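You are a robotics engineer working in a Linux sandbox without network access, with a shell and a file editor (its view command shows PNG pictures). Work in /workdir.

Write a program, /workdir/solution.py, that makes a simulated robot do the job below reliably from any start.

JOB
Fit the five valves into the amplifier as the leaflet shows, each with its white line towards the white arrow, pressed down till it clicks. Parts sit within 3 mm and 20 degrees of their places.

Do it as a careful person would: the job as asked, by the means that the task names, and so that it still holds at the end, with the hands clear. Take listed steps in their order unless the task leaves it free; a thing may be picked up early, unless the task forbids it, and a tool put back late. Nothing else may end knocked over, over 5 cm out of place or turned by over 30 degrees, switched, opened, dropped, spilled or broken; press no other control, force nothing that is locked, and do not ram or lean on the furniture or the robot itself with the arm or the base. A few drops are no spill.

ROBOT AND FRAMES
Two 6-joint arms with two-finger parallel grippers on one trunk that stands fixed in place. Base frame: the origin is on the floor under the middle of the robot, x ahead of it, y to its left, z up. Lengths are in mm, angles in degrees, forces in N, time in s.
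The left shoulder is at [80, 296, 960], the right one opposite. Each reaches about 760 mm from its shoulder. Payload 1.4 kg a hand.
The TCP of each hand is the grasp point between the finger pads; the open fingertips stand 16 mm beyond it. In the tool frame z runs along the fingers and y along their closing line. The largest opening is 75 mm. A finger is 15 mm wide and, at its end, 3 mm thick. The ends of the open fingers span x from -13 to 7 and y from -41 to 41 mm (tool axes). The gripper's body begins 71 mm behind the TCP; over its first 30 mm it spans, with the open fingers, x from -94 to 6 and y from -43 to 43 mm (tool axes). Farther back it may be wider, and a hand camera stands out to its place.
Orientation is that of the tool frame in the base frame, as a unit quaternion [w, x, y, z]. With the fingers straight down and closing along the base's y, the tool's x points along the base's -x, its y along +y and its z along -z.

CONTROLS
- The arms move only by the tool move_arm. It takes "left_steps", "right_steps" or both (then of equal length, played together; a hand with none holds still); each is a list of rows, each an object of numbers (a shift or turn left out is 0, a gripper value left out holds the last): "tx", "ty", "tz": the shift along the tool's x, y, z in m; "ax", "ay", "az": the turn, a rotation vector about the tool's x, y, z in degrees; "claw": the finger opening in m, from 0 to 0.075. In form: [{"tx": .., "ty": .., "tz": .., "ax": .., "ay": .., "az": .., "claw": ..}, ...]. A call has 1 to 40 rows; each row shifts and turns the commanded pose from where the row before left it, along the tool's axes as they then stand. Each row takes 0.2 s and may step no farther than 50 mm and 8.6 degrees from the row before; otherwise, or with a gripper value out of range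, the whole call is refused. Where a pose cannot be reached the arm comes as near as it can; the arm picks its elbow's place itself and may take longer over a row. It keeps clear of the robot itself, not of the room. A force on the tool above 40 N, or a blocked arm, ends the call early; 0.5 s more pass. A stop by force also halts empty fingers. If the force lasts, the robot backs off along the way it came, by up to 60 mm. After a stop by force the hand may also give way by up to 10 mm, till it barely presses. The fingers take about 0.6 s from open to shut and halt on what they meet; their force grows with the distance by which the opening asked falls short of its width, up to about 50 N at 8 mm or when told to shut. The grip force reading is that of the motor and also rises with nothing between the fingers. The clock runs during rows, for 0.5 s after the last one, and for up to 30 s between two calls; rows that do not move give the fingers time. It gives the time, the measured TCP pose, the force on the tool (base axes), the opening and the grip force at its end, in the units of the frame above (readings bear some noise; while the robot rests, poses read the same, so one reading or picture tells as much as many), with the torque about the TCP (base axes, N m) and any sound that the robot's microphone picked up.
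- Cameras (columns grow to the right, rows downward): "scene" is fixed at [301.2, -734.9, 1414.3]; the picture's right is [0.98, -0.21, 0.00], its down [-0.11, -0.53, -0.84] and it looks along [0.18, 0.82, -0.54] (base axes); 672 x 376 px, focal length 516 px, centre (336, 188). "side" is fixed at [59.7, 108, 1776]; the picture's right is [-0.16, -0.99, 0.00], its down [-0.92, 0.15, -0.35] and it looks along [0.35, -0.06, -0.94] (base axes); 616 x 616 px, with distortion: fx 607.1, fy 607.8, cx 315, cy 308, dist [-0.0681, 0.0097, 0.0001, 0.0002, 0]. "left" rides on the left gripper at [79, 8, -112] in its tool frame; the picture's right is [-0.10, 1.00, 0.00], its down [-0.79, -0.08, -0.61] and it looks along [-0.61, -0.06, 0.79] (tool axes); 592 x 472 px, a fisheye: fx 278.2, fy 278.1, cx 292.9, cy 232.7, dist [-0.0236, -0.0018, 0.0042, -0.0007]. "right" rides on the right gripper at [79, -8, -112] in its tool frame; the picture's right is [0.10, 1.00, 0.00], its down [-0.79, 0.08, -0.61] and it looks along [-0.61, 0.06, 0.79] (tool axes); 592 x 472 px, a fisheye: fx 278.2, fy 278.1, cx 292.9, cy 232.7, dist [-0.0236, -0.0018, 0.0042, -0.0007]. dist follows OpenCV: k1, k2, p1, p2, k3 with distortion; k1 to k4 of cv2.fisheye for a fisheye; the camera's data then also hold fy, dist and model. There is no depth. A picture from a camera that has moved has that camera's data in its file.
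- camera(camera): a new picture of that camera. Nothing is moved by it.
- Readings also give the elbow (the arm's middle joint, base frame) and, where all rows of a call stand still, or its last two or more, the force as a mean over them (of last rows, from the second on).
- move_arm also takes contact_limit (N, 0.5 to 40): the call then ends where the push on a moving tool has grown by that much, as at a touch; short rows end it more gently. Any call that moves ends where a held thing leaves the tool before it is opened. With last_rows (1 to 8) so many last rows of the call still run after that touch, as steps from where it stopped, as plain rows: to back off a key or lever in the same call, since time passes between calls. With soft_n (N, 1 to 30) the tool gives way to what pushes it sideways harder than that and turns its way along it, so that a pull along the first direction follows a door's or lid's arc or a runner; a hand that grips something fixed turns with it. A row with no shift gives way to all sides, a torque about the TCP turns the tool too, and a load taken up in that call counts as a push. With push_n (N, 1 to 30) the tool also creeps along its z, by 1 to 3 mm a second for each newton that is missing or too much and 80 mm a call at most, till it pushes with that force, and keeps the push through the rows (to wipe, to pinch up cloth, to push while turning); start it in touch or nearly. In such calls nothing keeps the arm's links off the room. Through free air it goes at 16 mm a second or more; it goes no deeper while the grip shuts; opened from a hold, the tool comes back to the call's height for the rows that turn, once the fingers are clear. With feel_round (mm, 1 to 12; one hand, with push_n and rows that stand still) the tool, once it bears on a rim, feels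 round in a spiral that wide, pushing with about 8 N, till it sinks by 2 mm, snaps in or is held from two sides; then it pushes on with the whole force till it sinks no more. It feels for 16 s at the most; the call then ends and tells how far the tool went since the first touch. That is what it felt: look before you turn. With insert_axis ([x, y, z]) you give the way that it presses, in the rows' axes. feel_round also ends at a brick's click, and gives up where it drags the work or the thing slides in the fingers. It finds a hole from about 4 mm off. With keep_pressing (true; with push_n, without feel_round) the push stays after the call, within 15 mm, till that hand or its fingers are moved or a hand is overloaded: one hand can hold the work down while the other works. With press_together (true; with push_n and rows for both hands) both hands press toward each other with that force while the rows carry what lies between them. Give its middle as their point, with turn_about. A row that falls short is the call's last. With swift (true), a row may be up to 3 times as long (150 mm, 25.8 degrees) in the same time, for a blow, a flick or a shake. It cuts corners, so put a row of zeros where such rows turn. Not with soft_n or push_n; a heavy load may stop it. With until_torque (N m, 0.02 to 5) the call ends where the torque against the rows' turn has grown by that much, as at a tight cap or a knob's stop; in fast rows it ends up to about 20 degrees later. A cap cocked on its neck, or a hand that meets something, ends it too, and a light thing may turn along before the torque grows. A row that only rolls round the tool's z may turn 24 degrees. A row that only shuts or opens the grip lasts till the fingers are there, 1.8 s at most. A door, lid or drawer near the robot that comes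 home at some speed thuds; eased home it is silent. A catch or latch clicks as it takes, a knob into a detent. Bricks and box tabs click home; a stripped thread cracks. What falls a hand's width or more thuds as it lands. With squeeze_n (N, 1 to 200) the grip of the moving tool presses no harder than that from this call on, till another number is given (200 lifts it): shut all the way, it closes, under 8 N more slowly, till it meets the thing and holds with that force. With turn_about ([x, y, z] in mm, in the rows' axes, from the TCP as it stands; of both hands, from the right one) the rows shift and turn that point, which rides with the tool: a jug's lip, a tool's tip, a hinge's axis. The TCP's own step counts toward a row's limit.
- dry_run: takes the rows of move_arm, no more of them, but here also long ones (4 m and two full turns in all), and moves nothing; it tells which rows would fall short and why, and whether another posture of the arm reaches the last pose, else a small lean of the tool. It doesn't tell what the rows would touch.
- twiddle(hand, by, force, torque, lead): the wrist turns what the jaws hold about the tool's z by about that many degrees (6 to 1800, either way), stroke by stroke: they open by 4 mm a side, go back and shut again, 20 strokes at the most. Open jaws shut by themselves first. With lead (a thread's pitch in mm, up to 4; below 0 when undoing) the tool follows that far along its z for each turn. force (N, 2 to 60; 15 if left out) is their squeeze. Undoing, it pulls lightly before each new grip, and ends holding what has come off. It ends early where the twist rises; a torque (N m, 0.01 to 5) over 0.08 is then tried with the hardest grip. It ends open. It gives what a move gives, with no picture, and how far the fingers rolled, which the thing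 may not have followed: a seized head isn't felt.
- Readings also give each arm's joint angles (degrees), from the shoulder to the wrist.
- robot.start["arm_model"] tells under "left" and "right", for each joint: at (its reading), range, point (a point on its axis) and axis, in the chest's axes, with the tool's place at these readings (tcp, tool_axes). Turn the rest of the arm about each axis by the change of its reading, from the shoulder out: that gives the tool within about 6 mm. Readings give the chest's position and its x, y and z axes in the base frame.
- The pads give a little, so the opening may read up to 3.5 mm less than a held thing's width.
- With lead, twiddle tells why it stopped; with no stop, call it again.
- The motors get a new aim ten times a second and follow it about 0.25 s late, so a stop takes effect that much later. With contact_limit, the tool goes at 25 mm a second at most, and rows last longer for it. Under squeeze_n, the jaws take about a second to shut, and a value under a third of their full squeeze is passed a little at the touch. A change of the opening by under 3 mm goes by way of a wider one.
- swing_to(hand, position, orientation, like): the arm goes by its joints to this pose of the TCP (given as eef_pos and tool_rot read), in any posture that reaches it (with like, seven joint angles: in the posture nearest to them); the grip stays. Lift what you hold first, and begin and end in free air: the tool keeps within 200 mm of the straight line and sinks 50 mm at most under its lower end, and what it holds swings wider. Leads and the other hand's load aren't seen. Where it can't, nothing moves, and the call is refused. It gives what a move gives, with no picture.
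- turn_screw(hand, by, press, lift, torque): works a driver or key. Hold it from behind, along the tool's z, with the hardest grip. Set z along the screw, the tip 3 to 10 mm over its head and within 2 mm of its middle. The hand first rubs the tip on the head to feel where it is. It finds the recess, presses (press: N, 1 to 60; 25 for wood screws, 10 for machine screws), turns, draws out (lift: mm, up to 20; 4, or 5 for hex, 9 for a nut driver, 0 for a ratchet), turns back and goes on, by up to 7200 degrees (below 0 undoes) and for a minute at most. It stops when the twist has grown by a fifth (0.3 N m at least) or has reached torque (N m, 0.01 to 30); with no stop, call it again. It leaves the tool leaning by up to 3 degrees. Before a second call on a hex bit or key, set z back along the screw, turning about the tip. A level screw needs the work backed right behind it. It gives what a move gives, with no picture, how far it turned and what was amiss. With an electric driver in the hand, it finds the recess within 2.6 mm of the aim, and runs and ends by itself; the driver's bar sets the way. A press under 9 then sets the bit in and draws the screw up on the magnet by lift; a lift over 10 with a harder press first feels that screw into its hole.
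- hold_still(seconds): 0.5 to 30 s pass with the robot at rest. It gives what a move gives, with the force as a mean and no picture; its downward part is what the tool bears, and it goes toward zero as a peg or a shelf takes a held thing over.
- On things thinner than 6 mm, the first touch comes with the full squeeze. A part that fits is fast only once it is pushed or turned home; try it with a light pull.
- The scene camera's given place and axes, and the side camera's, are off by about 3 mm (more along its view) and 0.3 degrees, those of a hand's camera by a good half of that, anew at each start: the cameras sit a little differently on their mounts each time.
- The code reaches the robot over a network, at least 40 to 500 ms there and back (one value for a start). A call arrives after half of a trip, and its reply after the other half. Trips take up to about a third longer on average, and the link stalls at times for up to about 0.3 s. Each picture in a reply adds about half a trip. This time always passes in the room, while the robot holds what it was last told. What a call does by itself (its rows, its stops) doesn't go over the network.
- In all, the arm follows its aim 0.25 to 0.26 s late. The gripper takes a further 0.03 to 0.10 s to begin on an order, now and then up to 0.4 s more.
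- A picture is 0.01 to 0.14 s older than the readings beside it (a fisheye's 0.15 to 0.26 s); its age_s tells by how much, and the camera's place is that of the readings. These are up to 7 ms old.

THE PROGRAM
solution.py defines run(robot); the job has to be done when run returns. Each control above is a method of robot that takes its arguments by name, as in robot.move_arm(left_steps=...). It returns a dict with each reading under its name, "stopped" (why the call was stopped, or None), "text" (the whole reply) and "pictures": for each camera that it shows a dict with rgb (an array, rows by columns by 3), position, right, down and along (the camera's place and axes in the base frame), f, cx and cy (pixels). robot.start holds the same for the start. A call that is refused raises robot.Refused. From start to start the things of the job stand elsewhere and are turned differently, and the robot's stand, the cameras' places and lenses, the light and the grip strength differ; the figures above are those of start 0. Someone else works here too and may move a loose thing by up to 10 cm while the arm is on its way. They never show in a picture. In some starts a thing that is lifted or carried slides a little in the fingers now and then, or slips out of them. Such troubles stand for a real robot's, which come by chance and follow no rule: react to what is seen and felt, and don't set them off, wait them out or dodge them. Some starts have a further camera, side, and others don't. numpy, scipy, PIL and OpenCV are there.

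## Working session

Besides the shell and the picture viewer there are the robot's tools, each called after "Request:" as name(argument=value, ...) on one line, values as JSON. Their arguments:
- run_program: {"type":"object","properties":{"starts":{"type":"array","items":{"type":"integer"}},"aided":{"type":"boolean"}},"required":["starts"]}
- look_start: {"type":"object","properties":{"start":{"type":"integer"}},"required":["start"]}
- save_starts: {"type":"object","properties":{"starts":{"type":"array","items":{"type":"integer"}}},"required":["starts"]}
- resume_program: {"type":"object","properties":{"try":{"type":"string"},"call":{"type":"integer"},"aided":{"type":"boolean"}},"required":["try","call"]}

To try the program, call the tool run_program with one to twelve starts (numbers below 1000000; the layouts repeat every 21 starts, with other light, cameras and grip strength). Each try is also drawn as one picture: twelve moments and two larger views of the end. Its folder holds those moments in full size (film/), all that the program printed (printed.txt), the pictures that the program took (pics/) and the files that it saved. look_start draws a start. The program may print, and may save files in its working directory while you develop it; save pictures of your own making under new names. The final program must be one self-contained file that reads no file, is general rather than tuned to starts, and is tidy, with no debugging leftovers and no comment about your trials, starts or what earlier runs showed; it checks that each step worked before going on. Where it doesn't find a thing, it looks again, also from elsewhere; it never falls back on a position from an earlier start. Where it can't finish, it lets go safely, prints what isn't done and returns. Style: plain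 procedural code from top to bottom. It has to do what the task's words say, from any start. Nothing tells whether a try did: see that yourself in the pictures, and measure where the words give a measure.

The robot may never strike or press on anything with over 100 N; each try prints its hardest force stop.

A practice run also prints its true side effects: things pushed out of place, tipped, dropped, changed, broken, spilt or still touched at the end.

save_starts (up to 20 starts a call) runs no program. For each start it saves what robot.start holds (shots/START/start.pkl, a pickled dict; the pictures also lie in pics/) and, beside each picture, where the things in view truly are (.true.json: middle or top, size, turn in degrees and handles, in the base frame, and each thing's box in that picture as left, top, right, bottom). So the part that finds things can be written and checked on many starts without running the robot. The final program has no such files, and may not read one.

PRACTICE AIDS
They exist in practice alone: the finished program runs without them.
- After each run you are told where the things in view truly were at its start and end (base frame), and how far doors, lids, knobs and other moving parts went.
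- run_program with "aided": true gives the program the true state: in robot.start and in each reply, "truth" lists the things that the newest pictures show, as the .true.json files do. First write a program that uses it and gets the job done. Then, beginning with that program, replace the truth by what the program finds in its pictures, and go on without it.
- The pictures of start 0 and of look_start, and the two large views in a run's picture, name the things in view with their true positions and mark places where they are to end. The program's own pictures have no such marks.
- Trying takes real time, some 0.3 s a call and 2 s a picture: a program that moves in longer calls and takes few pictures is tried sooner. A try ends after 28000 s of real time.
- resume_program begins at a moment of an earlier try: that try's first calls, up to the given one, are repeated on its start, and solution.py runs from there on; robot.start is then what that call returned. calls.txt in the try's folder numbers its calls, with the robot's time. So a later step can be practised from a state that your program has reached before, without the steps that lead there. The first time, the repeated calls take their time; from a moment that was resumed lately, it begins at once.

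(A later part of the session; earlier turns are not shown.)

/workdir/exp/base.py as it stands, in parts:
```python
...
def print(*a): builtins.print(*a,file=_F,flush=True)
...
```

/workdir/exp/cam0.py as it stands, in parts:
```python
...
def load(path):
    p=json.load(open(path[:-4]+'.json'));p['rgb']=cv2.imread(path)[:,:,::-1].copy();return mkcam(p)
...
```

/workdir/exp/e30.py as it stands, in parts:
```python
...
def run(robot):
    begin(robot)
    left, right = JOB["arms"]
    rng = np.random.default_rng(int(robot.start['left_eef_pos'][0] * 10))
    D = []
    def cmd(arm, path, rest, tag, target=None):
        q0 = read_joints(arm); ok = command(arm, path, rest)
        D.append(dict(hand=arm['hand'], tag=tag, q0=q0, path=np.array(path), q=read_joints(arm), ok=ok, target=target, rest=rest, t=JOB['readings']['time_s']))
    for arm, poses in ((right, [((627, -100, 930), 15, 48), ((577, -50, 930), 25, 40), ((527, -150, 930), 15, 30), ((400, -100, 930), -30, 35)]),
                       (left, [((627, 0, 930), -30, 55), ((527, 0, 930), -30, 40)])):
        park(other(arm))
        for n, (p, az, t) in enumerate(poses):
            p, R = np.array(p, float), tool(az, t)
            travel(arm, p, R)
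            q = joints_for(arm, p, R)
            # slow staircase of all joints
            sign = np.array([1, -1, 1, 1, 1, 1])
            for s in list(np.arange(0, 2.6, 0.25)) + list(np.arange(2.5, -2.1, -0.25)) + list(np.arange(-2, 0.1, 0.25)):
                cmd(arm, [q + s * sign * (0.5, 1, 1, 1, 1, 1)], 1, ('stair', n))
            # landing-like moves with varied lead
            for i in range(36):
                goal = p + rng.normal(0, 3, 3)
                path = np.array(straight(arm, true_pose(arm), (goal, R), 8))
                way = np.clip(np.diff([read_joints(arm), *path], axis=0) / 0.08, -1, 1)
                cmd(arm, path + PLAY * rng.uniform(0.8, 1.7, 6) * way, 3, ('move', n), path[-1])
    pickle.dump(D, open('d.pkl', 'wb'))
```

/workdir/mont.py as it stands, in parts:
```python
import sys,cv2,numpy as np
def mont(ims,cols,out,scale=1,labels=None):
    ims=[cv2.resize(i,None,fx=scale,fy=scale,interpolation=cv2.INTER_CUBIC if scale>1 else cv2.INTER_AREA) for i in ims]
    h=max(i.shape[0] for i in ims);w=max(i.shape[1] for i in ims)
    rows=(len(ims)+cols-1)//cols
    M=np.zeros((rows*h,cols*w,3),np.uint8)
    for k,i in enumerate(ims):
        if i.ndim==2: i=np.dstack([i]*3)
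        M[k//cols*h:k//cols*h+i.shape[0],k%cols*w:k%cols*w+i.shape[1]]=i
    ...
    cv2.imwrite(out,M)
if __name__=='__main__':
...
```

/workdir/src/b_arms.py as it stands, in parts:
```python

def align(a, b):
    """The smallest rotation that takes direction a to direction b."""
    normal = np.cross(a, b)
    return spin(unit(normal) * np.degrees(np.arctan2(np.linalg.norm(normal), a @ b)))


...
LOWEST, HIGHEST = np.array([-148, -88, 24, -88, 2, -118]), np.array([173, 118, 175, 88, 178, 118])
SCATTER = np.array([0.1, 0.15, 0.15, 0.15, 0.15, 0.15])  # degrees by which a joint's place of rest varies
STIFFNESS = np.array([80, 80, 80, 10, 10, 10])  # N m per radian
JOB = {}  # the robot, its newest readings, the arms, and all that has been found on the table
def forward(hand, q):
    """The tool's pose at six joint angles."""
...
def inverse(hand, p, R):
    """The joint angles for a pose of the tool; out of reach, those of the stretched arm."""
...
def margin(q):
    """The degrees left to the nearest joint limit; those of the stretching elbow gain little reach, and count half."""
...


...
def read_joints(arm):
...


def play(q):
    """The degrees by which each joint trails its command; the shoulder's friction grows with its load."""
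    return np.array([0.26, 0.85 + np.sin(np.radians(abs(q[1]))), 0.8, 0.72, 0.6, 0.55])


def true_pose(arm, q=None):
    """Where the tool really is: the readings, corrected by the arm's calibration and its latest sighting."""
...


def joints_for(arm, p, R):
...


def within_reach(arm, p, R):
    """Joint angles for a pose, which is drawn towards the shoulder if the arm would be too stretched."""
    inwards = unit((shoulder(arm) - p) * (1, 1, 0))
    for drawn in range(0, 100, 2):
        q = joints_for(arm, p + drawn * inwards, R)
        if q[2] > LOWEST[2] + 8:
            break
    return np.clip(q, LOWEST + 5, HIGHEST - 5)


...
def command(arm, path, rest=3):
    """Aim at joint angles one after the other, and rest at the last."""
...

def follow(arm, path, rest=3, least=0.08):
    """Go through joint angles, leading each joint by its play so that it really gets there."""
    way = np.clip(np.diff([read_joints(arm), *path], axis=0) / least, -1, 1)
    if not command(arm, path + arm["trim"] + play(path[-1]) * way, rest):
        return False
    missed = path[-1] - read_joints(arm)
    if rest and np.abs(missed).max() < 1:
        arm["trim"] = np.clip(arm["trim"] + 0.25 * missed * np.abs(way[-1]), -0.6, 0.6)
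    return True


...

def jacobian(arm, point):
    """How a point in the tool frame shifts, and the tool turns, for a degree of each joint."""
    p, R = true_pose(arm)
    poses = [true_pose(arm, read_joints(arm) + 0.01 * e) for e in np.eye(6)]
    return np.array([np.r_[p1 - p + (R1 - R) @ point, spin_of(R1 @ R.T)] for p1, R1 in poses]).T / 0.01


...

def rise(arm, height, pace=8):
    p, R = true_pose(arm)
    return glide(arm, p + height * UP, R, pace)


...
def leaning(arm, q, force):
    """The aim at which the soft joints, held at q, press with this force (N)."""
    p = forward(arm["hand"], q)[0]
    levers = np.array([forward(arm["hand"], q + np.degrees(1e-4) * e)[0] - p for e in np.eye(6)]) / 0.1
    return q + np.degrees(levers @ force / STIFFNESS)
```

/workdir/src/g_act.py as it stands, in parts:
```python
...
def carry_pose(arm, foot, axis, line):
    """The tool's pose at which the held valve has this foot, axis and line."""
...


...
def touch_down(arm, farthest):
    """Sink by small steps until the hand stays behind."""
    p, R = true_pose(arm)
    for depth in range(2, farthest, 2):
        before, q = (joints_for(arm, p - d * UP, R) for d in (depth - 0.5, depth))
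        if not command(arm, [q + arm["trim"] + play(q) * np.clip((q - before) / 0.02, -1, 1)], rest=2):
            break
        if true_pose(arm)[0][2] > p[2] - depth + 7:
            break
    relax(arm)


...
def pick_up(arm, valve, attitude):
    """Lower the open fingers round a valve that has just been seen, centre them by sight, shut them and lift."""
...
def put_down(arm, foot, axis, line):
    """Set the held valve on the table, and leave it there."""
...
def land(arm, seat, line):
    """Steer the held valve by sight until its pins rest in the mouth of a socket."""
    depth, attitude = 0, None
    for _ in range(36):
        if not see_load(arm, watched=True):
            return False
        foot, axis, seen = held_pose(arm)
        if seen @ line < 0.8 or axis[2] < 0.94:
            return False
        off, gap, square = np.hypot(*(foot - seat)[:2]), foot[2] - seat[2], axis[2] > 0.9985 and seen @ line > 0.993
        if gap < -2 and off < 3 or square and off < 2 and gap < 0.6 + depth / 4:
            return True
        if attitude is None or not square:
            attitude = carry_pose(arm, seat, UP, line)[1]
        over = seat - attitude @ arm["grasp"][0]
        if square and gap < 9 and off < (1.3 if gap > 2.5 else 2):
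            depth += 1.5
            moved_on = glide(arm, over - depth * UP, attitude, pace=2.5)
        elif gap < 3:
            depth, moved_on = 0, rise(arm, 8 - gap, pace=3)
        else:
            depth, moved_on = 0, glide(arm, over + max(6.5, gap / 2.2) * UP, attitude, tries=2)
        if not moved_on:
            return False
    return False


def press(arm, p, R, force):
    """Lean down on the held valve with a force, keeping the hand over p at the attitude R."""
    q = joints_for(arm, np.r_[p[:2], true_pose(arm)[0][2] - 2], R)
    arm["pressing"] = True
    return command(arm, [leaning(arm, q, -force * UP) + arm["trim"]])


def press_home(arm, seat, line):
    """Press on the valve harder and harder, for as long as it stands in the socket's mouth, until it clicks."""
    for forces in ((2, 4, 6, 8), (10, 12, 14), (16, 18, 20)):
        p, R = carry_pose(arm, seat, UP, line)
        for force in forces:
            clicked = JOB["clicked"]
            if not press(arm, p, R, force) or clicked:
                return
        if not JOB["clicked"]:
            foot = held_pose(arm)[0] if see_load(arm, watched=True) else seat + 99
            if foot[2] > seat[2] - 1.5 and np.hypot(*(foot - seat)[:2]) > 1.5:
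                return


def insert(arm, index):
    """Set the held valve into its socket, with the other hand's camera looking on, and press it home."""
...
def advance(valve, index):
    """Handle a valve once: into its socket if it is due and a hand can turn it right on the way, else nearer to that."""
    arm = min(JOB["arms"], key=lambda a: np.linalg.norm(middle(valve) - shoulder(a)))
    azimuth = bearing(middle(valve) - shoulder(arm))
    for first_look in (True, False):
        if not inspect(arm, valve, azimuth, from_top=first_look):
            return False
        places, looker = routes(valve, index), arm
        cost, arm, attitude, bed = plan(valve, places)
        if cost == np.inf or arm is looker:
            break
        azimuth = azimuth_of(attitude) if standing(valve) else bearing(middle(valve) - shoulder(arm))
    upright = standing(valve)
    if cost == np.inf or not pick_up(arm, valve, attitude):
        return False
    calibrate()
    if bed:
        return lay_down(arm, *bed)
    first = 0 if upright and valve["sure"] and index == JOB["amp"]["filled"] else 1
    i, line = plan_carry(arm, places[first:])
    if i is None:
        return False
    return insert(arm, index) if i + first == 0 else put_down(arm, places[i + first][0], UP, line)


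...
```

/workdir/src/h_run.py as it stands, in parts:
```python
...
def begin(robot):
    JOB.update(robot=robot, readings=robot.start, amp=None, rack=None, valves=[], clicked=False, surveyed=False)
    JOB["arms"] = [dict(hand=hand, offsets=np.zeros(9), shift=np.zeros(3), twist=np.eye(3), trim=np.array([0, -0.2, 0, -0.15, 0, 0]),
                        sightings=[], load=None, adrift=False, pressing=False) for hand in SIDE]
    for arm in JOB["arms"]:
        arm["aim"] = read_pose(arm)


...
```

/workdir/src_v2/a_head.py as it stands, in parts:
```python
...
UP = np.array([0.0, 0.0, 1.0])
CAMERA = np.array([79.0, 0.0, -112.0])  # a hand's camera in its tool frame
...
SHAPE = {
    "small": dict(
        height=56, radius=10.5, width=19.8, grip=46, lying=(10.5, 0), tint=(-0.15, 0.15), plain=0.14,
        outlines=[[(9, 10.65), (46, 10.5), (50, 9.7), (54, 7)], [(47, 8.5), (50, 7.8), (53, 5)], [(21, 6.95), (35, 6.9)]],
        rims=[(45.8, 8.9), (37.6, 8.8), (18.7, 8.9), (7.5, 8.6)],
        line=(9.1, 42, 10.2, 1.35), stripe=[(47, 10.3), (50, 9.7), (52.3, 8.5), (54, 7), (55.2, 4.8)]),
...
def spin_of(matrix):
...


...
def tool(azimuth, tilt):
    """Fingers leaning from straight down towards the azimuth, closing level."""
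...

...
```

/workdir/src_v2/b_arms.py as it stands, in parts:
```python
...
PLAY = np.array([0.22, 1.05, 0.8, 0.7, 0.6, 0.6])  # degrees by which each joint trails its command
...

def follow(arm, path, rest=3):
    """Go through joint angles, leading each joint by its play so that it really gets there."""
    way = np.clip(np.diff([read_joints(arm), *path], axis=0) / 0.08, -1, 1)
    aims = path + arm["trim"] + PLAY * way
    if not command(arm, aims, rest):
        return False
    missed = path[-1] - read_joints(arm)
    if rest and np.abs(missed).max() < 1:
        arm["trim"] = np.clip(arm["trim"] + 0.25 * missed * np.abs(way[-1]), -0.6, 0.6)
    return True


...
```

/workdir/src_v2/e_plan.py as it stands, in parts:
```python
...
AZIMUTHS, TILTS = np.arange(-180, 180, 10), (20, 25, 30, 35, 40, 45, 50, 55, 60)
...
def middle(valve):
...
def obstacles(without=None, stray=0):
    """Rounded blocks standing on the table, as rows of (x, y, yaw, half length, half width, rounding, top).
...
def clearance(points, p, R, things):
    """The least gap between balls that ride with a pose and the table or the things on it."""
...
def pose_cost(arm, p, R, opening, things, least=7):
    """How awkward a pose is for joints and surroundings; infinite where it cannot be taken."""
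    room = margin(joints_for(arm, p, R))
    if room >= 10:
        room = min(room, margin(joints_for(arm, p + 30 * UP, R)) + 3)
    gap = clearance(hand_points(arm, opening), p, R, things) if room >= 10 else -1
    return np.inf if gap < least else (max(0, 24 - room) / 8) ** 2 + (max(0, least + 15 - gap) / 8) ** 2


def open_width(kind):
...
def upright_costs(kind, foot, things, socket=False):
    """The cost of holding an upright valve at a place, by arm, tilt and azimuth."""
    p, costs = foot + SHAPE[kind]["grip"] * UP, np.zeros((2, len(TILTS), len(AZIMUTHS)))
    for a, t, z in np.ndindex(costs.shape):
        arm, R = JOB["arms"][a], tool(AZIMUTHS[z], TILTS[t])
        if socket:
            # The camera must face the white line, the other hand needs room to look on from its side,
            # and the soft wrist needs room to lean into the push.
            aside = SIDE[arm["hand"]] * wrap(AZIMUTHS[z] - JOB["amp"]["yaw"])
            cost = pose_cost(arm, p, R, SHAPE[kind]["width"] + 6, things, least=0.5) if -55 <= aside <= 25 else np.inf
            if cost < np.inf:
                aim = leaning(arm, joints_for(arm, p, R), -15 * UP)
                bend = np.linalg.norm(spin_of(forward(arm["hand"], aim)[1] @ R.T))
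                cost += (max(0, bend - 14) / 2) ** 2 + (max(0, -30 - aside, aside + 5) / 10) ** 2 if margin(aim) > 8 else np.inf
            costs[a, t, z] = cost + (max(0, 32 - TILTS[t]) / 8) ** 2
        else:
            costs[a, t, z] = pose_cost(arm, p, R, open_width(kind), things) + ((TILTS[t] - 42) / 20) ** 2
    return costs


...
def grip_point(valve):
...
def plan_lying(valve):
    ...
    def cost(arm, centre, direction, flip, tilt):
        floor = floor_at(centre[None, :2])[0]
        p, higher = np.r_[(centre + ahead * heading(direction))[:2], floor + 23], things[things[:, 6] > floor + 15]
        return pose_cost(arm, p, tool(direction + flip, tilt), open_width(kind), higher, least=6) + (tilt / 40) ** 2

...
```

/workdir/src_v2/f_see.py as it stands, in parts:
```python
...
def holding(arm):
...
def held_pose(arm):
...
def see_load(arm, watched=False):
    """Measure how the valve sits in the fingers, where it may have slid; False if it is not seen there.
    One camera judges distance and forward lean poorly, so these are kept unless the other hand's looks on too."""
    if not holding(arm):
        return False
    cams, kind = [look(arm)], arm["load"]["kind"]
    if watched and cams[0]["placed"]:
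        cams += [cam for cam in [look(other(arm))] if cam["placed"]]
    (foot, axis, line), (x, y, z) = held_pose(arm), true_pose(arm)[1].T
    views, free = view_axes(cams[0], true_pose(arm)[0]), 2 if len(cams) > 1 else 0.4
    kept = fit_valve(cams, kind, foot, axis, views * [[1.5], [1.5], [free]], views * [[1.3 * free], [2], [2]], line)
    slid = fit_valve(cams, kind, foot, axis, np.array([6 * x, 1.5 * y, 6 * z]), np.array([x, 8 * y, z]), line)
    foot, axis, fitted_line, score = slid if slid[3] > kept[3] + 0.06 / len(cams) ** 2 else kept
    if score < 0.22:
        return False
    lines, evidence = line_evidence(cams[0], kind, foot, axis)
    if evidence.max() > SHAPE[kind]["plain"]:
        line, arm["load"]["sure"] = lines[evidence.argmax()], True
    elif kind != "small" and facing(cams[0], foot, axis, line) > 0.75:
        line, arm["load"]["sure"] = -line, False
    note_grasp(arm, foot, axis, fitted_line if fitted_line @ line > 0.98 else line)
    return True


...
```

```bash
cd /workdir && cat > t41.py <<'EOF'
from lib import *
np.set_printoptions(precision=2)
run=sys.argv[1];DD=[pickle.load(open(f,'rb')) for f in sorted(glob.glob(f'runs/{run}_*/d.pkl'))]
D=sum([d[0] for d in DD],[])
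for h,n in sorted({(d['hand'],d['n']) for d in D}):
    for w in sorted({d['way'] for d in D}):
        E=np.array([d['E'] for d in D if (d['hand'],d['n'],d['way'])==(h,n,w)])
        print(h,n,w,'xy',np.hypot(E[...,0],E[...,1]).mean(0),'|z|',np.abs(E[...,2]).mean(0),'ax',np.hypot(E[...,3],E[...,4]).mean(0),'desc mean',E[:,3,:3].mean(0),'sd',E[:,3,:3].std(0))
for D,C in DD:
  for h,lo,hi in (('right',1,28),('right',29,56),('left',57,84)):
    M=[c for c in C if c['hand']==h and lo<=c['tag']<hi]
    dq=np.array([d['q']-d['q0'] for d in M]);lag=np.array([d['path'][-1]-d['q'] for d in M])
    up=[lag[dq[:,j]>.25,j] for j in range(6)];dn=[lag[dq[:,j]<-.25,j] for j in range(6)]
    print(h,'half',np.array([(np.median(u)-np.median(d))/2 for u,d in zip(up,dn)]),'mid',np.array([(np.median(u)+np.median(d))/2 for u,d in zip(up,dn)]),'sd',np.array([(u.std()+d.std())/2 for u,d in zip(up,dn)]),'ik',np.std([c['ik']-c['q'] for c in M],0), D[hi-1]['trim'])
EOF
OMP_NUM_THREADS=1 python3 t41.py 024 2>&1 | grep -v Warn
```

```text
left 0 0 xy [1.59 1.31 1.18 1.28] |z| [2.14 1.37 1.54 1.53] ax [0.38 0.21 0.2  0.24] desc mean [-0.91  0.15 -0.16] sd [0.65 0.88 1.92]
left 0 1 xy [1.24 0.95 0.78 1.04] |z| [1.82 1.61 1.01 2.53] ax [0.6  0.63 0.64 0.66] desc mean [-0.18  0.11 -0.24] sd [1.02 0.62 3.15]
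right 0 0 xy [1.29 1.17 1.39 0.99] |z| [1.36 1.11 1.7  1.61] ax [0.25 0.16 0.23 0.22] desc mean [-0.36 -0.23  0.39] sd [1.01 0.67 2.04]
right 0 1 xy [1.17 0.82 0.85 1.27] |z| [2.24 1.34 1.15 2.57] ax [0.66 0.54 0.55 0.6 ] desc mean [-0.21 -0.22 -0.09] sd [1.19 0.84 3.1 ]
right 1 0 xy [1.31 1.27 1.22 0.98] |z| [1.52 1.24 1.29 1.06] ax [0.23 0.17 0.19 0.17] desc mean [-0.    0.2   0.32] sd [0.8  0.64 1.34]
right 1 1 xy [1.34 0.99 0.78 0.99] |z| [1.81 1.02 0.79 1.64] ax [0.71 0.66 0.68 0.7 ] desc mean [0.14 0.06 0.26] sd [1.04 0.52 1.88]
right half [0.25 1.6  0.66 0.67 0.63 0.62] mid [-0.02 -0.31 -0.1  -0.15  0.11 -0.02] sd [0.07 0.33 0.57 0.27 0.14 0.13] ik [0.03 0.06 0.12 0.12 0.06 0.05] [ 0.02 -0.2  -0.11 -0.16  0.16  0.06]
right half [0.13 1.37 0.59 0.6  0.67 0.55] mid [-0.   -0.29  0.24 -0.33  0.07  0.02] sd [0.16 0.19 0.35 0.23 0.17 0.15] ik [0.03 0.05 0.08 0.09 0.07 0.05] [ 0.12 -0.26  0.2  -0.14  0.22 -0.01]
left half [0.21 1.59 0.59 0.74 0.53 0.49] mid [ 0.06 -0.26 -0.21  0.18 -0.02 -0.04] sd [0.08 0.17 0.38 0.29 0.16 0.11] ik [0.03 0.06 0.12 0.12 0.07 0.05] [ 0.02 -0.2  -0.28  0.17 -0.06  0.01]
right half [0.21 1.51 0.69 0.75 0.63 0.59] mid [-0.   -0.09 -0.2   0.06 -0.05 -0.06] sd [0.1  0.18 0.3  0.36 0.15 0.12] ik [0.04 0.06 0.1  0.1  0.07 0.05] [-0.01  0.01 -0.24 -0.13 -0.14 -0.03]
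right half [0.25 1.31 0.66 0.65 0.69 0.62] mid [-0.16  0.03 -0.13 -0.1  -0.29 -0.08] sd [0.09 0.17 0.29 0.22 0.09 0.1 ] ik [0.04 0.06 0.1  0.1  0.05 0.05] [-0.18  0.06 -0.2  -0.08 -0.26 -0.23]
left half [0.17 1.51 0.75 0.83 0.57 0.46] mid [-0.04 -0.08 -0.16  0.03  0.02 -0.1 ] sd [0.05 0.2  0.31 0.33 0.13 0.12] ik [0.04 0.06 0.12 0.13 0.07 0.05] [-0.02 -0.17  0.05 -0.2   0.02 -0.11]
```

```bash
cd /workdir && grep -h -A4 "press 8 " runs/02[012]_*/log.txt | grep -E "load|LOAD" | sed -E 's/ +/ /g; s/g \[.*\] w/w/' | cut -c1-130 | head -50
```

```text
 356.4 load [-0.6 0.2 -1.8] ax [0.1 0.3] ln 0 [0.44, 0.44] w 19.9 err [-0.3 0.3 0.2] tilt 1 z 818 dyaw 1
 375.6 load [-0.6 0.5 -3.1] ax [ 2.3 -1.1] ln -0 [0.46, 0.46] w 19.9 err [-2.1 1. 0.9] tilt 6 z 815 dyaw 2
 697.6 load [-1.6 -1.6 -2.1] ax [-0.2 0.9] ln 1 [0.41, 0.41] w 19.6 err [ 5.6 -1.2 -2.1] tilt 3 z 819 dyaw 9
 787.8 load [-3.7 0.4 -2.3] ax [ 0.1 -0.1] ln -0 [0.39, 0.39] w 19.6 err [ 5.6 -1.7 -2.3] tilt 4 z 819 dyaw 9
1208.8 load [-2.5 0.4 -5.4] ax [ 0.9 -0.3] ln -0 [0.48, 0.48] w 19.9 err [-2.7 0.3 1.6] tilt 3 z 813 dyaw 0
1342.0 load [-2.7 -1. -4.4] ax [4.1 1.6] ln 1 [0.49, 0.49] w 19.6 err [-0.4 -0.2 -1.5] tilt 1 z 816 dyaw 0
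1556.5 load [-0.1 0.1 -3.5] ax [-0.1 0.2] ln -1 [0.6, 0.6] w 27.3 err [ 0.1 0.3 -0.8] tilt 1 z 821 dyaw 1
 374.1 load [-0. 0.4 -2.7] ax [ 0.9 -1.4] ln 0 [0.4, 0.4] w 19.9 err [ 0.7 -0.3 -0.7] tilt 1 z 818 dyaw 1
 471.2 load [-0.6 -0.1 -3.7] ax [-0. -0.1] ln -0 [0.45, 0.45] w 19.7 err [-1.3 -0.1 0.3] tilt 1 z 816 dyaw 1
 268.8 load [-0.2 -0.1 -4.5] ax [-0.4 0.5] ln -0 [0.36, 0.38] w 19.7 err [-0.1 0.2 -0.5] tilt 1 z 816 dyaw 1
 437.9 load [ 1.6 0.2 -7.6] ax [-1.7 0.3] ln 1 [0.46, 0.47] w 19.8 err [ 1.1 0.3 -3.6] tilt 1 z 816 dyaw 0
 623.7 load [-0.4 -0.1 -4.5] ax [-0.1 -0.6] ln -0 [0.52, 0.52] w 27.2 err [ 0.8 0.4 -0.8] tilt 1 z 820 dyaw 0
 883.0 load [-1.2 0.3 -6.9] ax [-0.3 -0.4] ln 1 [0.47, 0.47] w 27.7 err [ 0.9 -0. -1.2] tilt 3 z 818 dyaw 0
1093.1 load [-4. -1.3 -1.8] ax [0.7 0.3] ln -1 [0.43, 0.43] w 40.5 err [ 1. 0.1 -1.6] tilt 0 z 824 dyaw -1
1142.1 load [-0.2 -0.3 -4.8] ax [-0. 0.2] ln -0 [0.43, 0.43] w 40.3 err [ 1.1 -0.1 -1.6] tilt 1 z 821 dyaw 0
 198.7 load [ 2.9 0.7 -7. ] ax [-7.4 -1.5] ln 0 [0.26, 0.3] w 20.0 err [-0.4 -1. -5.2] tilt 1 z 818 dyaw -2
 316.5 load [ 0.4 -0. -6.8] ax [-1.5 0.8] ln 0 [0.33, 0.37] w 20.0 err [-1.1 0.4 -3.8] tilt 1 z 817 dyaw 1
 535.0 load [-0.1 0.3 -6.7] ax [0. 0.7] ln 1 [0.53, 0.52] w 27.8 err [ 1.2 0.8 -1. ] tilt 1 z 818 dyaw 1
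 713.7 load [-0.5 0.1 -4.8] ax [ 0.6 -0.2] ln 0 [0.51, 0.51] w 27.3 err [ 1.3 -0.1 -1.1] tilt 1 z 820 dyaw -1
 900.2 load [-0.3 -0.3 -6.9] ax [0.6 0.3] ln -1 [0.46, 0.46] w 40.8 err [ 0.5 -0. -1.7] tilt 0 z 818 dyaw -1
 277.5 load [ 1.3 -0.1 -4.6] ax [ 1. -1.5] ln -5 [0.32, 0.32] w 20.1 err [ 2. -0.9 -1.6] tilt 1 z 816 dyaw -1
 233.3 LOAD FAILED [-0.8 0.1 -2.6] ax [ 0.1 -0.5] ln 8 [0.21, 0.22] w 20.0 err [-0.4 -0.2 0.4] tilt 1 z 817 dyaw -2
 287.6 load [-0.1 -0.3 -4.7] ax [-0.3 -0.1] ln 7 [0.39, 0.39] w 19.7 err [ 1. -0.5 -0.7] tilt 3 z 816 dyaw -1
 469.0 load [-5.9 -1.7 -1.2] ax [1.2 0.3] ln -1 [0.4, 0.4] w 19.7 err [ 2. 0.2 -1.2] tilt 2 z 819 dyaw -2
 570.2 load [-1.2 -0.6 -3.8] ax [-0.2 0. ] ln 0 [0.38, 0.38] w 19.7 err [ 1.1 0.4 -0.8] tilt 5 z 816 dyaw -1
 755.4 load [ 0.2 0.1 -7.3] ax [-0. -0.1] ln -0 [0.44, 0.44] w 27.8 err [ 2.4 -0. -1.6] tilt 2 z 818 dyaw 0
 966.5 load [-4.7 -1.2 -1.2] ax [0.8 0.2] ln -1 [0.49, 0.48] w 27.3 err [ 1.3 -0.2 -1.5] tilt 0 z 824 dyaw -2
 993.5 load [-4.5 -1.4 -1.2] ax [0.7 0.1] ln -0 [0.5, 0.5] w 27.3 err [ 1.4 0.5 -1.5] tilt 0 z 824 dyaw -1
1021.0 load [-0.5 -0.3 -7.2] ax [-0.3 -0.4] ln 0 [0.63, 0.64] w 27.3 err [ 1.6 0.4 -1.5] tilt 3 z 818 dyaw -1
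1045.1 load [-0.2 0.1 -8.7] ax [-0.4 -0.5] ln 1 [0.52, 0.52] w 27.3 err [ 1.7 -0.3 -1. ] tilt 2 z 816 dyaw 0
1068.4 load [-0.1 -0. -8.8] ax [-0.5 -0.1] ln 0 [0.52, 0.52] w 27.3 err [ 1.8 -0.2 -1.1] tilt 2 z 816 dyaw -1
1266.7 load [ 0.5 -0.2 -4.6] ax [-0.8 -0.2] ln -0 [0.51, 0.51] w 27.2 err [ 1.1 -0.4 -0.9] tilt 2 z 820 dyaw -2
1906.3 load [-0.1 -0. -5.7] ax [ 0.2 -0.1] ln -0 [0.48, 0.48] w 41.5 err [ 2.3 -0.2 -2.5] tilt 2 z 820 dyaw 1
```

```bash
cd /workdir && python3 - <<'EOF'
import re
def sub(p, *pairs):
    s=open(p).read()
    for a,b in pairs:
        assert s.count(a)==1,(p,a,s.count(a))
        s=s.replace(a,b)
    open(p,'w').write(s)
s=open('src/b_arms.py').read()
s=s[:s.index('def jacobian')]+s[s.index('def rise(arm'):]
open('src/b_arms.py','w').write(s)
sub('src/b_arms.py',
 ("SCATTER = np.array([0.1, 0.15, 0.15, 0.15, 0.15, 0.15])  # degrees by which a joint's place of rest varies\n",""),
 ("def follow(arm, path, rest=3, least=0.08):","def follow(arm, path, rest=3):"),
 ("axis=0) / least, -1, 1)","axis=0) / 0.08, -1, 1)"),
 ("0.26, 0.85 + np.sin(np.radians(abs(q[1]))), 0.8, 0.72, 0.6, 0.55","0.24, 0.85 + np.sin(np.radians(abs(q[1]))), 0.72, 0.72, 0.6, 0.55"),
 ("0.25 * missed","0.15 * missed"),
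 ("range(0, 100, 2):\n        q = joints_for(arm, p + drawn * inwards, R)\n        if q[2] > LOWEST[2] + 8:","range(0, 200, 2):\n        q = joints_for(arm, p + drawn * inwards, R)\n        if q[2] > LOWEST[2] + 12:"),
 ('''    return q + np.degrees(levers @ force / STIFFNESS)
''','''    return q + np.degrees(levers @ -UP * force / STIFFNESS)


def bend(arm, q, force):
    """The angle by which the aim strays from the tool when it presses down; from about 20 the robot soon stops."""
    return np.linalg.norm(spin_of(forward(arm["hand"], leaning(arm, q, force))[1] @ forward(arm["hand"], q)[1].T))


def sinking(arm, p, R):
    """The aim that makes the hand sink to a pose, with the joints' play taken up."""
    q = joints_for(arm, p, R)
    return q + arm["trim"] + play(q) * np.clip((q - joints_for(arm, p + UP, R)) / 0.04, -1, 1)
'''),
 ('"""The aim at which the soft joints, held at q, press with this force (N)."""','"""The aim at which the soft joints, held at q, press down with this force (N)."""'))
sub('src/a_head.py',("- 90\n\n\n\ndef align","- 90\n\n\ndef align"))
sub('src/e_plan.py',
 ('''    return np.inf if gap < least else (max(0, 24 - room) / 8) ** 2 + (max(0, least + 15 - gap) / 8) ** 2
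''','''    if gap < least:
        return np.inf
    failed = sum(a is arm and np.linalg.norm(p - p0) < 40 and np.sum(R * R0) > 2.95 for a, p0, R0 in JOB["mishaps"])
    return (max(0, 24 - room) / 8) ** 2 + (max(0, least + 15 - gap) / 8) ** 2 + 5 * failed


def grasp_cost(arm, kind, centre, p, R, things, least=7):
    """The same for the open hand at a valve, whose middle its camera has to see."""
    cost = pose_cost(arm, p, R, open_width(kind), things, least)
    if cost < np.inf:
        gap = clearance(np.c_[np.linspace(p + R @ CAMERA, centre, 16)[:-2], np.zeros(14)], 0, np.eye(3), things)
        cost += (max(0, 14 - gap) / 5) ** 2 if gap > 3 else np.inf
    return cost
'''),
 ('''                aim = leaning(arm, joints_for(arm, p, R), -15 * UP)
                bend = np.linalg.norm(spin_of(forward(arm["hand"], aim)[1] @ R.T))
                cost += (max(0, bend - 14) / 2) ** 2 + (max(0, -30 - aside, aside + 5) / 10) ** 2 if margin(aim) > 8 else np.inf
''','''                q = joints_for(arm, p, R)
                cost += (max(0, bend(arm, q, 15) - 14) / 2.5) ** 2 + (max(0, -30 - aside, aside + 5) / 10) ** 2
                cost += np.inf if margin(leaning(arm, q, 15)) < 8 else 0
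'''),
 ('''pose_cost(arm, p, R, open_width(kind), things) + ((TILTS[t] - 42) / 20) ** 2''',
  '''grasp_cost(arm, kind, foot + SHAPE[kind]["height"] / 2 * UP, p, R, things) + ((TILTS[t] - 42) / 20) ** 2'''),
 ('''        return pose_cost(arm, p, tool(direction + flip, tilt), open_width(kind), higher, least=6) + (tilt / 40) ** 2''',
  '''        return grasp_cost(arm, kind, np.r_[centre[:2], p[2]], p, tool(direction + flip, tilt), higher, least=6) + (tilt / 40) ** 2'''))
sub('src/f_see.py',("if score < 0.22:","if score < 0.2:"))
sub('src/g_act.py',
 ('''        before, q = (joints_for(arm, p - d * UP, R) for d in (depth - 0.5, depth))
        if not command(arm, [q + arm["trim"] + play(q) * np.clip((q - before) / 0.02, -1, 1)], rest=2):
            break
        if true_pose(arm)[0][2] > p[2] - depth + 7:
''','''        if not command(arm, [sinking(arm, p - depth * UP, R)], rest=2) or true_pose(arm)[0][2] > p[2] - depth + 7:
'''),
 ("if square and gap < 9 and off < (1.3 if gap > 2.5 else 2):","if square and gap < 10 and off < 2:"),
 ('''    q = joints_for(arm, np.r_[p[:2], true_pose(arm)[0][2] - 2], R)
    arm["pressing"] = True
    return command(arm, [leaning(arm, q, -force * UP) + arm["trim"]])
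''','''    arm["pressing"] = True
    return command(arm, [leaning(arm, sinking(arm, np.r_[p[:2], true_pose(arm)[0][2] - 1], R), force)])
'''),
 ('''    for forces in ((2, 4, 6, 8), (10, 12, 14), (16, 18, 20)):
        p, R = carry_pose(arm, seat, UP, line)
        for force in forces:
            clicked = JOB["clicked"]
            if not press(arm, p, R, force) or clicked:
                return
        if not JOB["clicked"]:
            foot = held_pose(arm)[0] if see_load(arm, watched=True) else seat + 99
            if foot[2] > seat[2] - 1.5 and np.hypot(*(foot - seat)[:2]) > 1.5:
                return
''','''    p, R = carry_pose(arm, seat, UP, line)
    for force in (1, 3, 5, 7, 9):
        if not press(arm, p, R, force) or JOB["clicked"]:
            return
    foot = held_pose(arm)[0] if see_load(arm, watched=True) else seat
    if foot[2] < seat[2] - 1.5 and np.hypot(*(foot - seat)[:2]) < 3:
        # Forces that the arm cannot hold for long are passed in one go.
        for force in [force for force in range(11, 21, 2) if bend(arm, read_joints(arm), force) < 16] + [24]:
            if not press(arm, *carry_pose(arm, seat, UP, line), force) or JOB["clicked"]:
                return
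'''),
 ('''    if cost == np.inf or not pick_up(arm, valve, attitude):
        return False
''','''    if cost == np.inf:
        return False
    if not pick_up(arm, valve, attitude):
        JOB["mishaps"].append((arm, grip_point(valve), attitude))
        return False
'''),
 ('''    return insert(arm, index) if i + first == 0 else put_down(arm, places[i + first][0], UP, line)
''','''    foot = places[i + first][0]
    pose = carry_pose(arm, foot, UP, line)
    done = insert(arm, index) if i + first == 0 else put_down(arm, foot, UP, line)
    if not done:
        JOB["mishaps"].append((arm, *pose))
    return done
'''))
sub('src/h_run.py',("valves=[], clicked","valves=[], mishaps=[], clicked"))
EOF
cat mock.py | head -70
```

```text
from lib import *
import json
from t17 import tpose
def layout(s):
    T={}
    for f in glob.glob(f'shots/{s}/pics/*.true.json')+glob.glob(f'shots/{s+21}/pics/*.true.json'):
        d=json.load(open(f));d=d if isinstance(d,list) else d['things']
        for t in d:
            if 'valve' in t['name']: T[t['name'],tuple(round(x/4) for x in t['centre'])]=t
    return list(T.values())
AMPS.update({11:(650,-150),15:(650,-150)})
class Mock:
    class Refused(Exception): pass
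    def __init__(s):
        s.P={'left':(np.array([311.,243,1030]),tool(0,0)),'right':(np.array([269.,-18,1008]),tool(0,0))};s.w={'left':75,'right':75};s.t=0;s.start=s.rep();s.low=99;s.calls=0;s.gap=99
    def rep(s):
        r=dict(stopped=None,time_s=s.t,text='')
        for h,(p,R) in s.P.items():
            x,y,z,w=Rotation.from_matrix(R).as_quat();r.update({h+'_eef_pos':p,h+'_tool_rot':[w,x,y,z],h+'_gripper_width':s.w[h]})
        return r
    def move_arm(s,**k):
        h='left' if 'left_steps' in k else 'right';p,R=s.P[h];rows=k[h+'_steps'];assert 1<=len(rows)<=40
        arm=JOB['arms'][h=='right']
        for r in rows:
            t=np.array([r.get(n,0) for n in('tx','ty','tz')])*1000;a=[r.get(n,0) for n in('ax','ay','az')]
            assert np.linalg.norm(t)<=50 and np.linalg.norm(a)<=8.6
            p=p+R@t;R=R@spin(a)
            if 'claw' in r: s.w[h]=r['claw']*1000 or SHAPE[CUR[0]]['width']
            s.low=min(s.low,margin(inverse(h,p,R)))
        s.P[h]=(p,R);s.t+=.5+.2*len(rows);s.calls+=1;return s.rep()
CUR=[None]
import lib
lib.PLAY[:]=0
lib.calibrate=lambda:None
lib.look=lambda arm:dict(placed=True)
lib.see_valve=lambda c,v,s,d:True
lib.wrong_colour=lambda c,v:0
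lib.see_load=lambda a,watched=False:True
lib.touch_down=lambda arm,f:rise(arm,-10)
lib.sits_home=lambda a,v:True
lib.in_plain_view=lambda c,v:False
def _press(arm,p,R,f):
    JOB['clicked']=f>13
    if f==4: glide(arm,p-7*UP,R)
    return True
lib.press=_press
def az(R): return 'az%.0f t%.0f'%(wrap(bearing(R[:,1])-90),np.degrees(np.arccos(-R[2,2])))
out=[]
_pu=lib.pick_up;_pd=lib.put_down;_in=lib.insert
def pu(arm,v,R):
    CUR[0]=v['kind'];out.append(f"{arm['hand'][0].upper()}[c{pose_cost(arm,grip_point(v),R,open_width(v['kind']),obstacles(v)):.0f}");return _pu(arm,v,R)
def pd(arm,f,a,l):
    out.append(">]");return _pd(arm,f,a,l)
def ins(arm,i):
    p,R=carry_pose(arm,np.r_[socket_top(JOB['amp'],i)[:2],CHASSIS],UP,heading(180));q=joints_for(arm,p,R)
    out.append(f"> V{i+1} {az(R)} gap{clearance(hand_points(arm,SHAPE[ORDER[i]]['width']+6),p,R,obstacles()):.0f} b{np.linalg.norm(spin_of(forward(arm['hand'],leaning(arm,q,-14*UP))[1]@R.T)):.0f} e{q[2]:.0f}]");return _in(arm,i)
lib.pick_up=pu;lib.put_down=pd;lib.insert=ins
_vp=lib.view_pose
def vp(arm,target,azimuth,distance,tilt):
    r=_vp(arm,target,azimuth,distance,tilt)
    if other(arm)['load']: out.append('W none' if r is None else 'W(%s ray%.0f d%.0f)'%(az(r[1]),bearing(target-r[0]-r[1]@CAMERA),np.linalg.norm(r[0]+r[1]@CAMERA-target)))
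    return r
lib.view_pose=vp
lib.find_amp=lambda:JOB.update(amp=AMP[0]) or True
AMP=[None]
if __name__=='__main__':
  for s in [int(x) for x in sys.argv[1:]]:
    T=layout(s);AMP[0]=dict(xy=np.array([AMPS[s][0]-22.7,AMPS[s][1]]),yaw=0.,filled=0)
    def sv():
        if JOB['valves']: out.append('SETBACK');returnTraceback (most recent call last):
  File "<stdin>", line 33, in <module>
  File "<stdin>", line 5, in sub
AssertionError: ('src/a_head.py', '- 90\n\n\n\ndef align', 0)
```

```bash
cd /workdir && cat > ed.py <<'EOF'
def sub(p, *pairs):
    s=open(p).read()
    for a,b in pairs:
        assert s.count(a)==1,(p,a,s.count(a))
        s=s.replace(a,b)
    open(p,'w').write(s)
EOF
grep -n -A6 "def azimuth_of" src/*.py | cat -A | cut -c1-80; python3 - <<'EOF'
from ed import sub
sub('src/e_plan.py',
 ('''    return np.inf if gap < least else (max(0, 24 - room) / 8) ** 2 + (max(0, least + 15 - gap) / 8) ** 2
''','''    if gap < least:
        return np.inf
    failed = sum(a is arm and np.linalg.norm(p - p0) < 50 and np.sum(R * R0) > 2.95 for a, p0, R0 in JOB["mishaps"])
    return (max(0, 24 - room) / 8) ** 2 + (max(0, least + 15 - gap) / 8) ** 2 + 5 * failed


def grasp_cost(arm, kind, centre, p, R, things, least=7):
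    """The same for the open hand at a valve, whose middle its camera has to see."""
    cost = pose_cost(arm, p, R, open_width(kind), things, least)
    if cost < np.inf:
        gap = clearance(np.c_[np.linspace(p + R @ CAMERA, centre, 16)[:-2], np.zeros(14)], 0, np.eye(3), things)
        cost += (max(0, 14 - gap) / 5) ** 2 if gap > 3 else np.inf
    return cost
'''),
 ('''                aim = leaning(arm, joints_for(arm, p, R), -15 * UP)
                bend = np.linalg.norm(spin_of(forward(arm["hand"], aim)[1] @ R.T))
                cost += (max(0, bend - 14) / 2) ** 2 + (max(0, -30 - aside, aside + 5) / 10) ** 2 if margin(aim) > 8 else np.inf
''','''                q = joints_for(arm, p, R)
                cost += (max(0, bend(arm, q, 15) - 14) / 2.5) ** 2 + (max(0, -30 - aside, aside + 5) / 10) ** 2
                cost += np.inf if margin(leaning(arm, q, 15)) < 8 else 0
'''),
 ('''pose_cost(arm, p, R, open_width(kind), things) + ((TILTS[t] - 42) / 20) ** 2''',
  '''grasp_cost(arm, kind, foot + SHAPE[kind]["height"] / 2 * UP, p, R, things) + ((TILTS[t] - 42) / 20) ** 2'''),
 ('''        return pose_cost(arm, p, tool(direction + flip, tilt), open_width(kind), higher, least=6) + (tilt / 40) ** 2''',
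  '''        return grasp_cost(arm, kind, np.r_[centre[:2], p[2]], p, tool(direction + flip, tilt), higher, least=6) + (tilt / 40) ** 2'''))
sub('src/f_see.py',("if score < 0.22:","if score < 0.2:"))
sub('src/g_act.py',
 ('''        before, q = (joints_for(arm, p - d * UP, R) for d in (depth - 0.5, depth))
        if not command(arm, [q + arm["trim"] + play(q) * np.clip((q - before) / 0.02, -1, 1)], rest=2):
            break
        if true_pose(arm)[0][2] > p[2] - depth + 7:
''','''        if not command(arm, [sinking(arm, p - depth * UP, R)], rest=2) or true_pose(arm)[0][2] > p[2] - depth + 7:
'''),
 ("if square and gap < 9 and off < (1.3 if gap > 2.5 else 2):","if square and gap < 10 and off < 2:"),
 ('''    q = joints_for(arm, np.r_[p[:2], true_pose(arm)[0][2] - 2], R)
    arm["pressing"] = True
    return command(arm, [leaning(arm, q, -force * UP) + arm["trim"]])
''','''    arm["pressing"] = True
    return command(arm, [leaning(arm, sinking(arm, np.r_[p[:2], true_pose(arm)[0][2] - 1], R), force)])
'''),
 ('''    for forces in ((2, 4, 6, 8), (10, 12, 14), (16, 18, 20)):
        p, R = carry_pose(arm, seat, UP, line)
        for force in forces:
            clicked = JOB["clicked"]
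            if not press(arm, p, R, force) or clicked:
                return
        if not JOB["clicked"]:
            foot = held_pose(arm)[0] if see_load(arm, watched=True) else seat + 99
            if foot[2] > seat[2] - 1.5 and np.hypot(*(foot - seat)[:2]) > 1.5:
                return
''','''    p, R = carry_pose(arm, seat, UP, line)
    for force in (1, 3, 5, 7, 9):
        if not press(arm, p, R, force) or JOB["clicked"]:
            return
    see_load(arm, watched=True)
    foot = held_pose(arm)[0]
    if holding(arm) and foot[2] < seat[2] - 1.5 and np.hypot(*(foot - seat)[:2]) < 3:
        # Forces that the arm cannot hold for long are passed in one go.
        for force in [force for force in range(11, 21, 2) if bend(arm, read_joints(arm), force) < 16] + [24]:
            if not press(arm, *carry_pose(arm, seat, UP, line), force) or JOB["clicked"]:
                return
'''),
 ('''    if cost == np.inf or not pick_up(arm, valve, attitude):
        return False
''','''    if cost == np.inf:
        return False
    if not pick_up(arm, valve, attitude):
        JOB["mishaps"].append((arm, grip_point(valve), attitude))
        return False
'''),
 ('''    return insert(arm, index) if i + first == 0 else put_down(arm, places[i + first][0], UP, line)
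''','''    foot = places[i + first][0]
    pose = carry_pose(arm, foot, UP, line)
    done = insert(arm, index) if i + first == 0 else put_down(arm, foot, UP, line)
    if not done:
        JOB["mishaps"].append((arm, *pose))
    return done
'''))
sub('src/h_run.py',("valves=[], clicked","valves=[], mishaps=[], clicked"))
sub('mock.py',("lib.PLAY[:]=0","lib.play=lambda q:np.zeros(6)"),("h+'_gripper_width':s.w[h]","h+'_gripper_width':s.w[h],h+'_joint angles':np.insert(inverse(h,p,R),2,0)"),
 ("if f==4","if f==3"),("b{np.linalg.norm(spin_of(forward(arm['hand'],leaning(arm,q,-14*UP))[1]@R.T)):.0f}","b{bend(arm,q,14):.0f} m{margin(leaning(arm,q,24)):.0f}"),
 ("pose_cost(arm,grip_point(v),R,open_width(v['kind']),obstacles(v))","grasp_cost(arm,v['kind'],middle(v),grip_point(v),R,obstacles(v))"))
EOF
sed -n 70,100p mock.py; (OMP_NUM_THREADS=1 python3 mock.py 0 3 5 6 10 > m_a.txt 2>&1 & OMP_NUM_THREADS=1 python3 mock.py 11 15 18 2 9 > m_b.txt 2>&1; wait); cat m_a.txt m_b.txt | sed -E 's/W\([^)]*\) ?//g'
```

```text
src/a_head.py:96:def azimuth_of(R):$
src/a_head.py-97-    return bearing(R[:, 1]) - 90$
src/a_head.py-98-$
        if JOB['valves']: out.append('SETBACK');return
        for t in T:
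            if t['name'].endswith('valve'):
                k,f,a=tpose(t);JOB['valves'].append(dict(kind=k,foot=f,axis=a,line=heading(t['yaw']-90) if a[2]>.7 else unit(UP-a[2]*a),seated=False,sure=True,hints=0))
            if t['name']=='valve rack': JOB['rack']=dict(xy=np.array(t['centre'][:2]),yaw=t['yaw']+90)
    lib.survey=sv;out.clear();m=Mock();t0=time.time();lib.run(m)
    print(s,AMPS[s],*out,'robot',round(m.t),'calls',m.calls,'margin',round(m.low),'cpu',round(time.time()-t0))
All five valves have clicked home.
0 (550, -150) R[c0 > V1 az1 t30 gap17 b14 m26 e70] L[c0 > V2 az-4 t45 gap6 b19 m16 e51] L[c0 >] R[c0 > V3 az28 t30 gap17 b15 m33 e84] L[c0 >] R[c2 >] R[c0 > V4 az10 t30 gap12 b14 m35 e89] L[c0 >] R[c0 > V5 az7 t30 gap6 b14 m37 e92] robot 475 calls 211 margin 5 cpu 35
All five valves have clicked home.
3 (650, -100) L[c0 > V1 az-2 t50 gap19 b21 m17 e51] L[c1 >] R[c0 > V2 az23 t40 gap9 b19 m14 e47] R[c1 > V3 az44 t45 gap17 b20 m21 e60] L[c0 >] R[c0 > V4 az7 t35 gap11 b17 m16 e50] L[c0 >] R[c0 > V5 az15 t35 gap5 b17 m20 e58] robot 418 calls 194 margin 5 cpu 31
All five valves have clicked home.
5 (550, -150) R[c0 > V1 az1 t30 gap17 b14 m26 e70] L[c0 > V2 az-4 t45 gap6 b19 m16 e51] R[c0 > V3 az26 t30 gap17 b15 m33 e84] L[c0 >] R[c0 > V4 az15 t30 gap10 b14 m36 e89] L[c0 >] L[c0 >] R[c0 > V5 az10 t30 gap8 b14 m37 e92] robot 469 calls 202 margin 5 cpu 42
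All five valves have clicked home.
6 (600, -50) L[c0 > V1 az-1 t35 gap17 b16 m20 e58] L[c0 > V2 az4 t40 gap10 b17 m17 e52] L[c0 > V3 az-9 t45 gap19 b20 m16 e50] L[c0 >] L[c2 >] R[c0 > V4 az10 t30 gap12 b15 m19 e56] L[c0 >] R[c0 > V5 az12 t30 gap7 b15 m23 e65] robot 407 calls 186 margin 5 cpu 25
All five valves have clicked home.
10 (650, -150) R[c0 > V1 az15 t40 gap17 b19 m15 e48] L[c0 >] R[c0 > V2 az10 t40 gap12 b19 m20 e58] L[c0 >] R[c0 > V3 az17 t35 gap19 b17 m16 e51] L[c0 >] R[c0 > V4 az6 t35 gap10 b17 m20 e58] L[c0 >] R[c0 > V5 az10 t35 gap8 b17 m22 e61] robot 460 calls 213 margin 5 cpu 28
All five valves have clicked home.
11 (650, -150) R[c3 > V1 az35 t40 gap13 b19 m15 e47] L[c0 >] R[c0 > V2 az10 t40 gap12 b19 m20 e58] L[c0 >] R[c0 > V3 az25 t35 gap17 b17 m16 e50] L[c0 >] R[c0 > V4 az7 t35 gap11 b17 m20 e58] L[c0 >] R[c0 > V5 az10 t35 gap8 b17 m22 e61] robot 462 calls 213 margin 5 cpu 27
All five valves have clicked home.
15 (650, -150) L[c1 >] R[c0 > V1 az7 t40 gap18 b19 m14 e45] L[c0 >] R[c0 > V2 az12 t40 gap12 b19 m20 e58] R[c0 > V3 az26 t40 gap18 b19 m22 e62] L[c0 >] R[c0 > V4 az8 t35 gap11 b17 m20 e58] L[c0 >] R[c0 > V5 az15 t35 gap5 b17 m21 e61] robot 470 calls 214 margin 5 cpu 31
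All five valves have clicked home.
18 (650, -150) R[c1 > V1 az16 t40 gap17 b19 m15 e48] L[c0 >] R[c0 > V2 az11 t40 gap12 b19 m20 e58] L[c0 >] R[c0 > V3 az16 t35 gap19 b17 m16 e51] L[c0 >] R[c0 > V4 az12 t35 gap12 b17 m20 e58] L[c0 >] R[c0 > V5 az11 t35 gap7 b17 m22 e61] robot 465 calls 213 margin 5 cpu 37
All five valves have clicked home.
2 (600, -50) L[c0 > V1 az-1 t35 gap17 b16 m20 e58] L[c0 > V2 az4 t40 gap10 b17 m17 e52] L[c0 > V3 az-11 t45 gap19 b20 m17 e51] L[c0 >] R[c0 > V4 az12 t30 gap12 b15 m19 e56] L[c0 >] R[c0 > V5 az6 t30 gap6 b15 m23 e65] robot 370 calls 171 margin 5 cpu 27
All five valves have clicked home.
9 (550, -100) L[c0 > V1 az-15 t30 gap15 b15 m21 e60] L[c0 > V2 az10 t40 gap12 b16 m15 e49] R[c2 > V3 az36 t35 gap16 b16 m34 e85] L[c0 >] R[c0 > V4 az12 t30 gap12 b15 m33 e85] L[c0 >] R[c0 > V5 az10 t30 gap8 b14 m35 e89] robot 386 calls 174 margin 5 cpu 25
```

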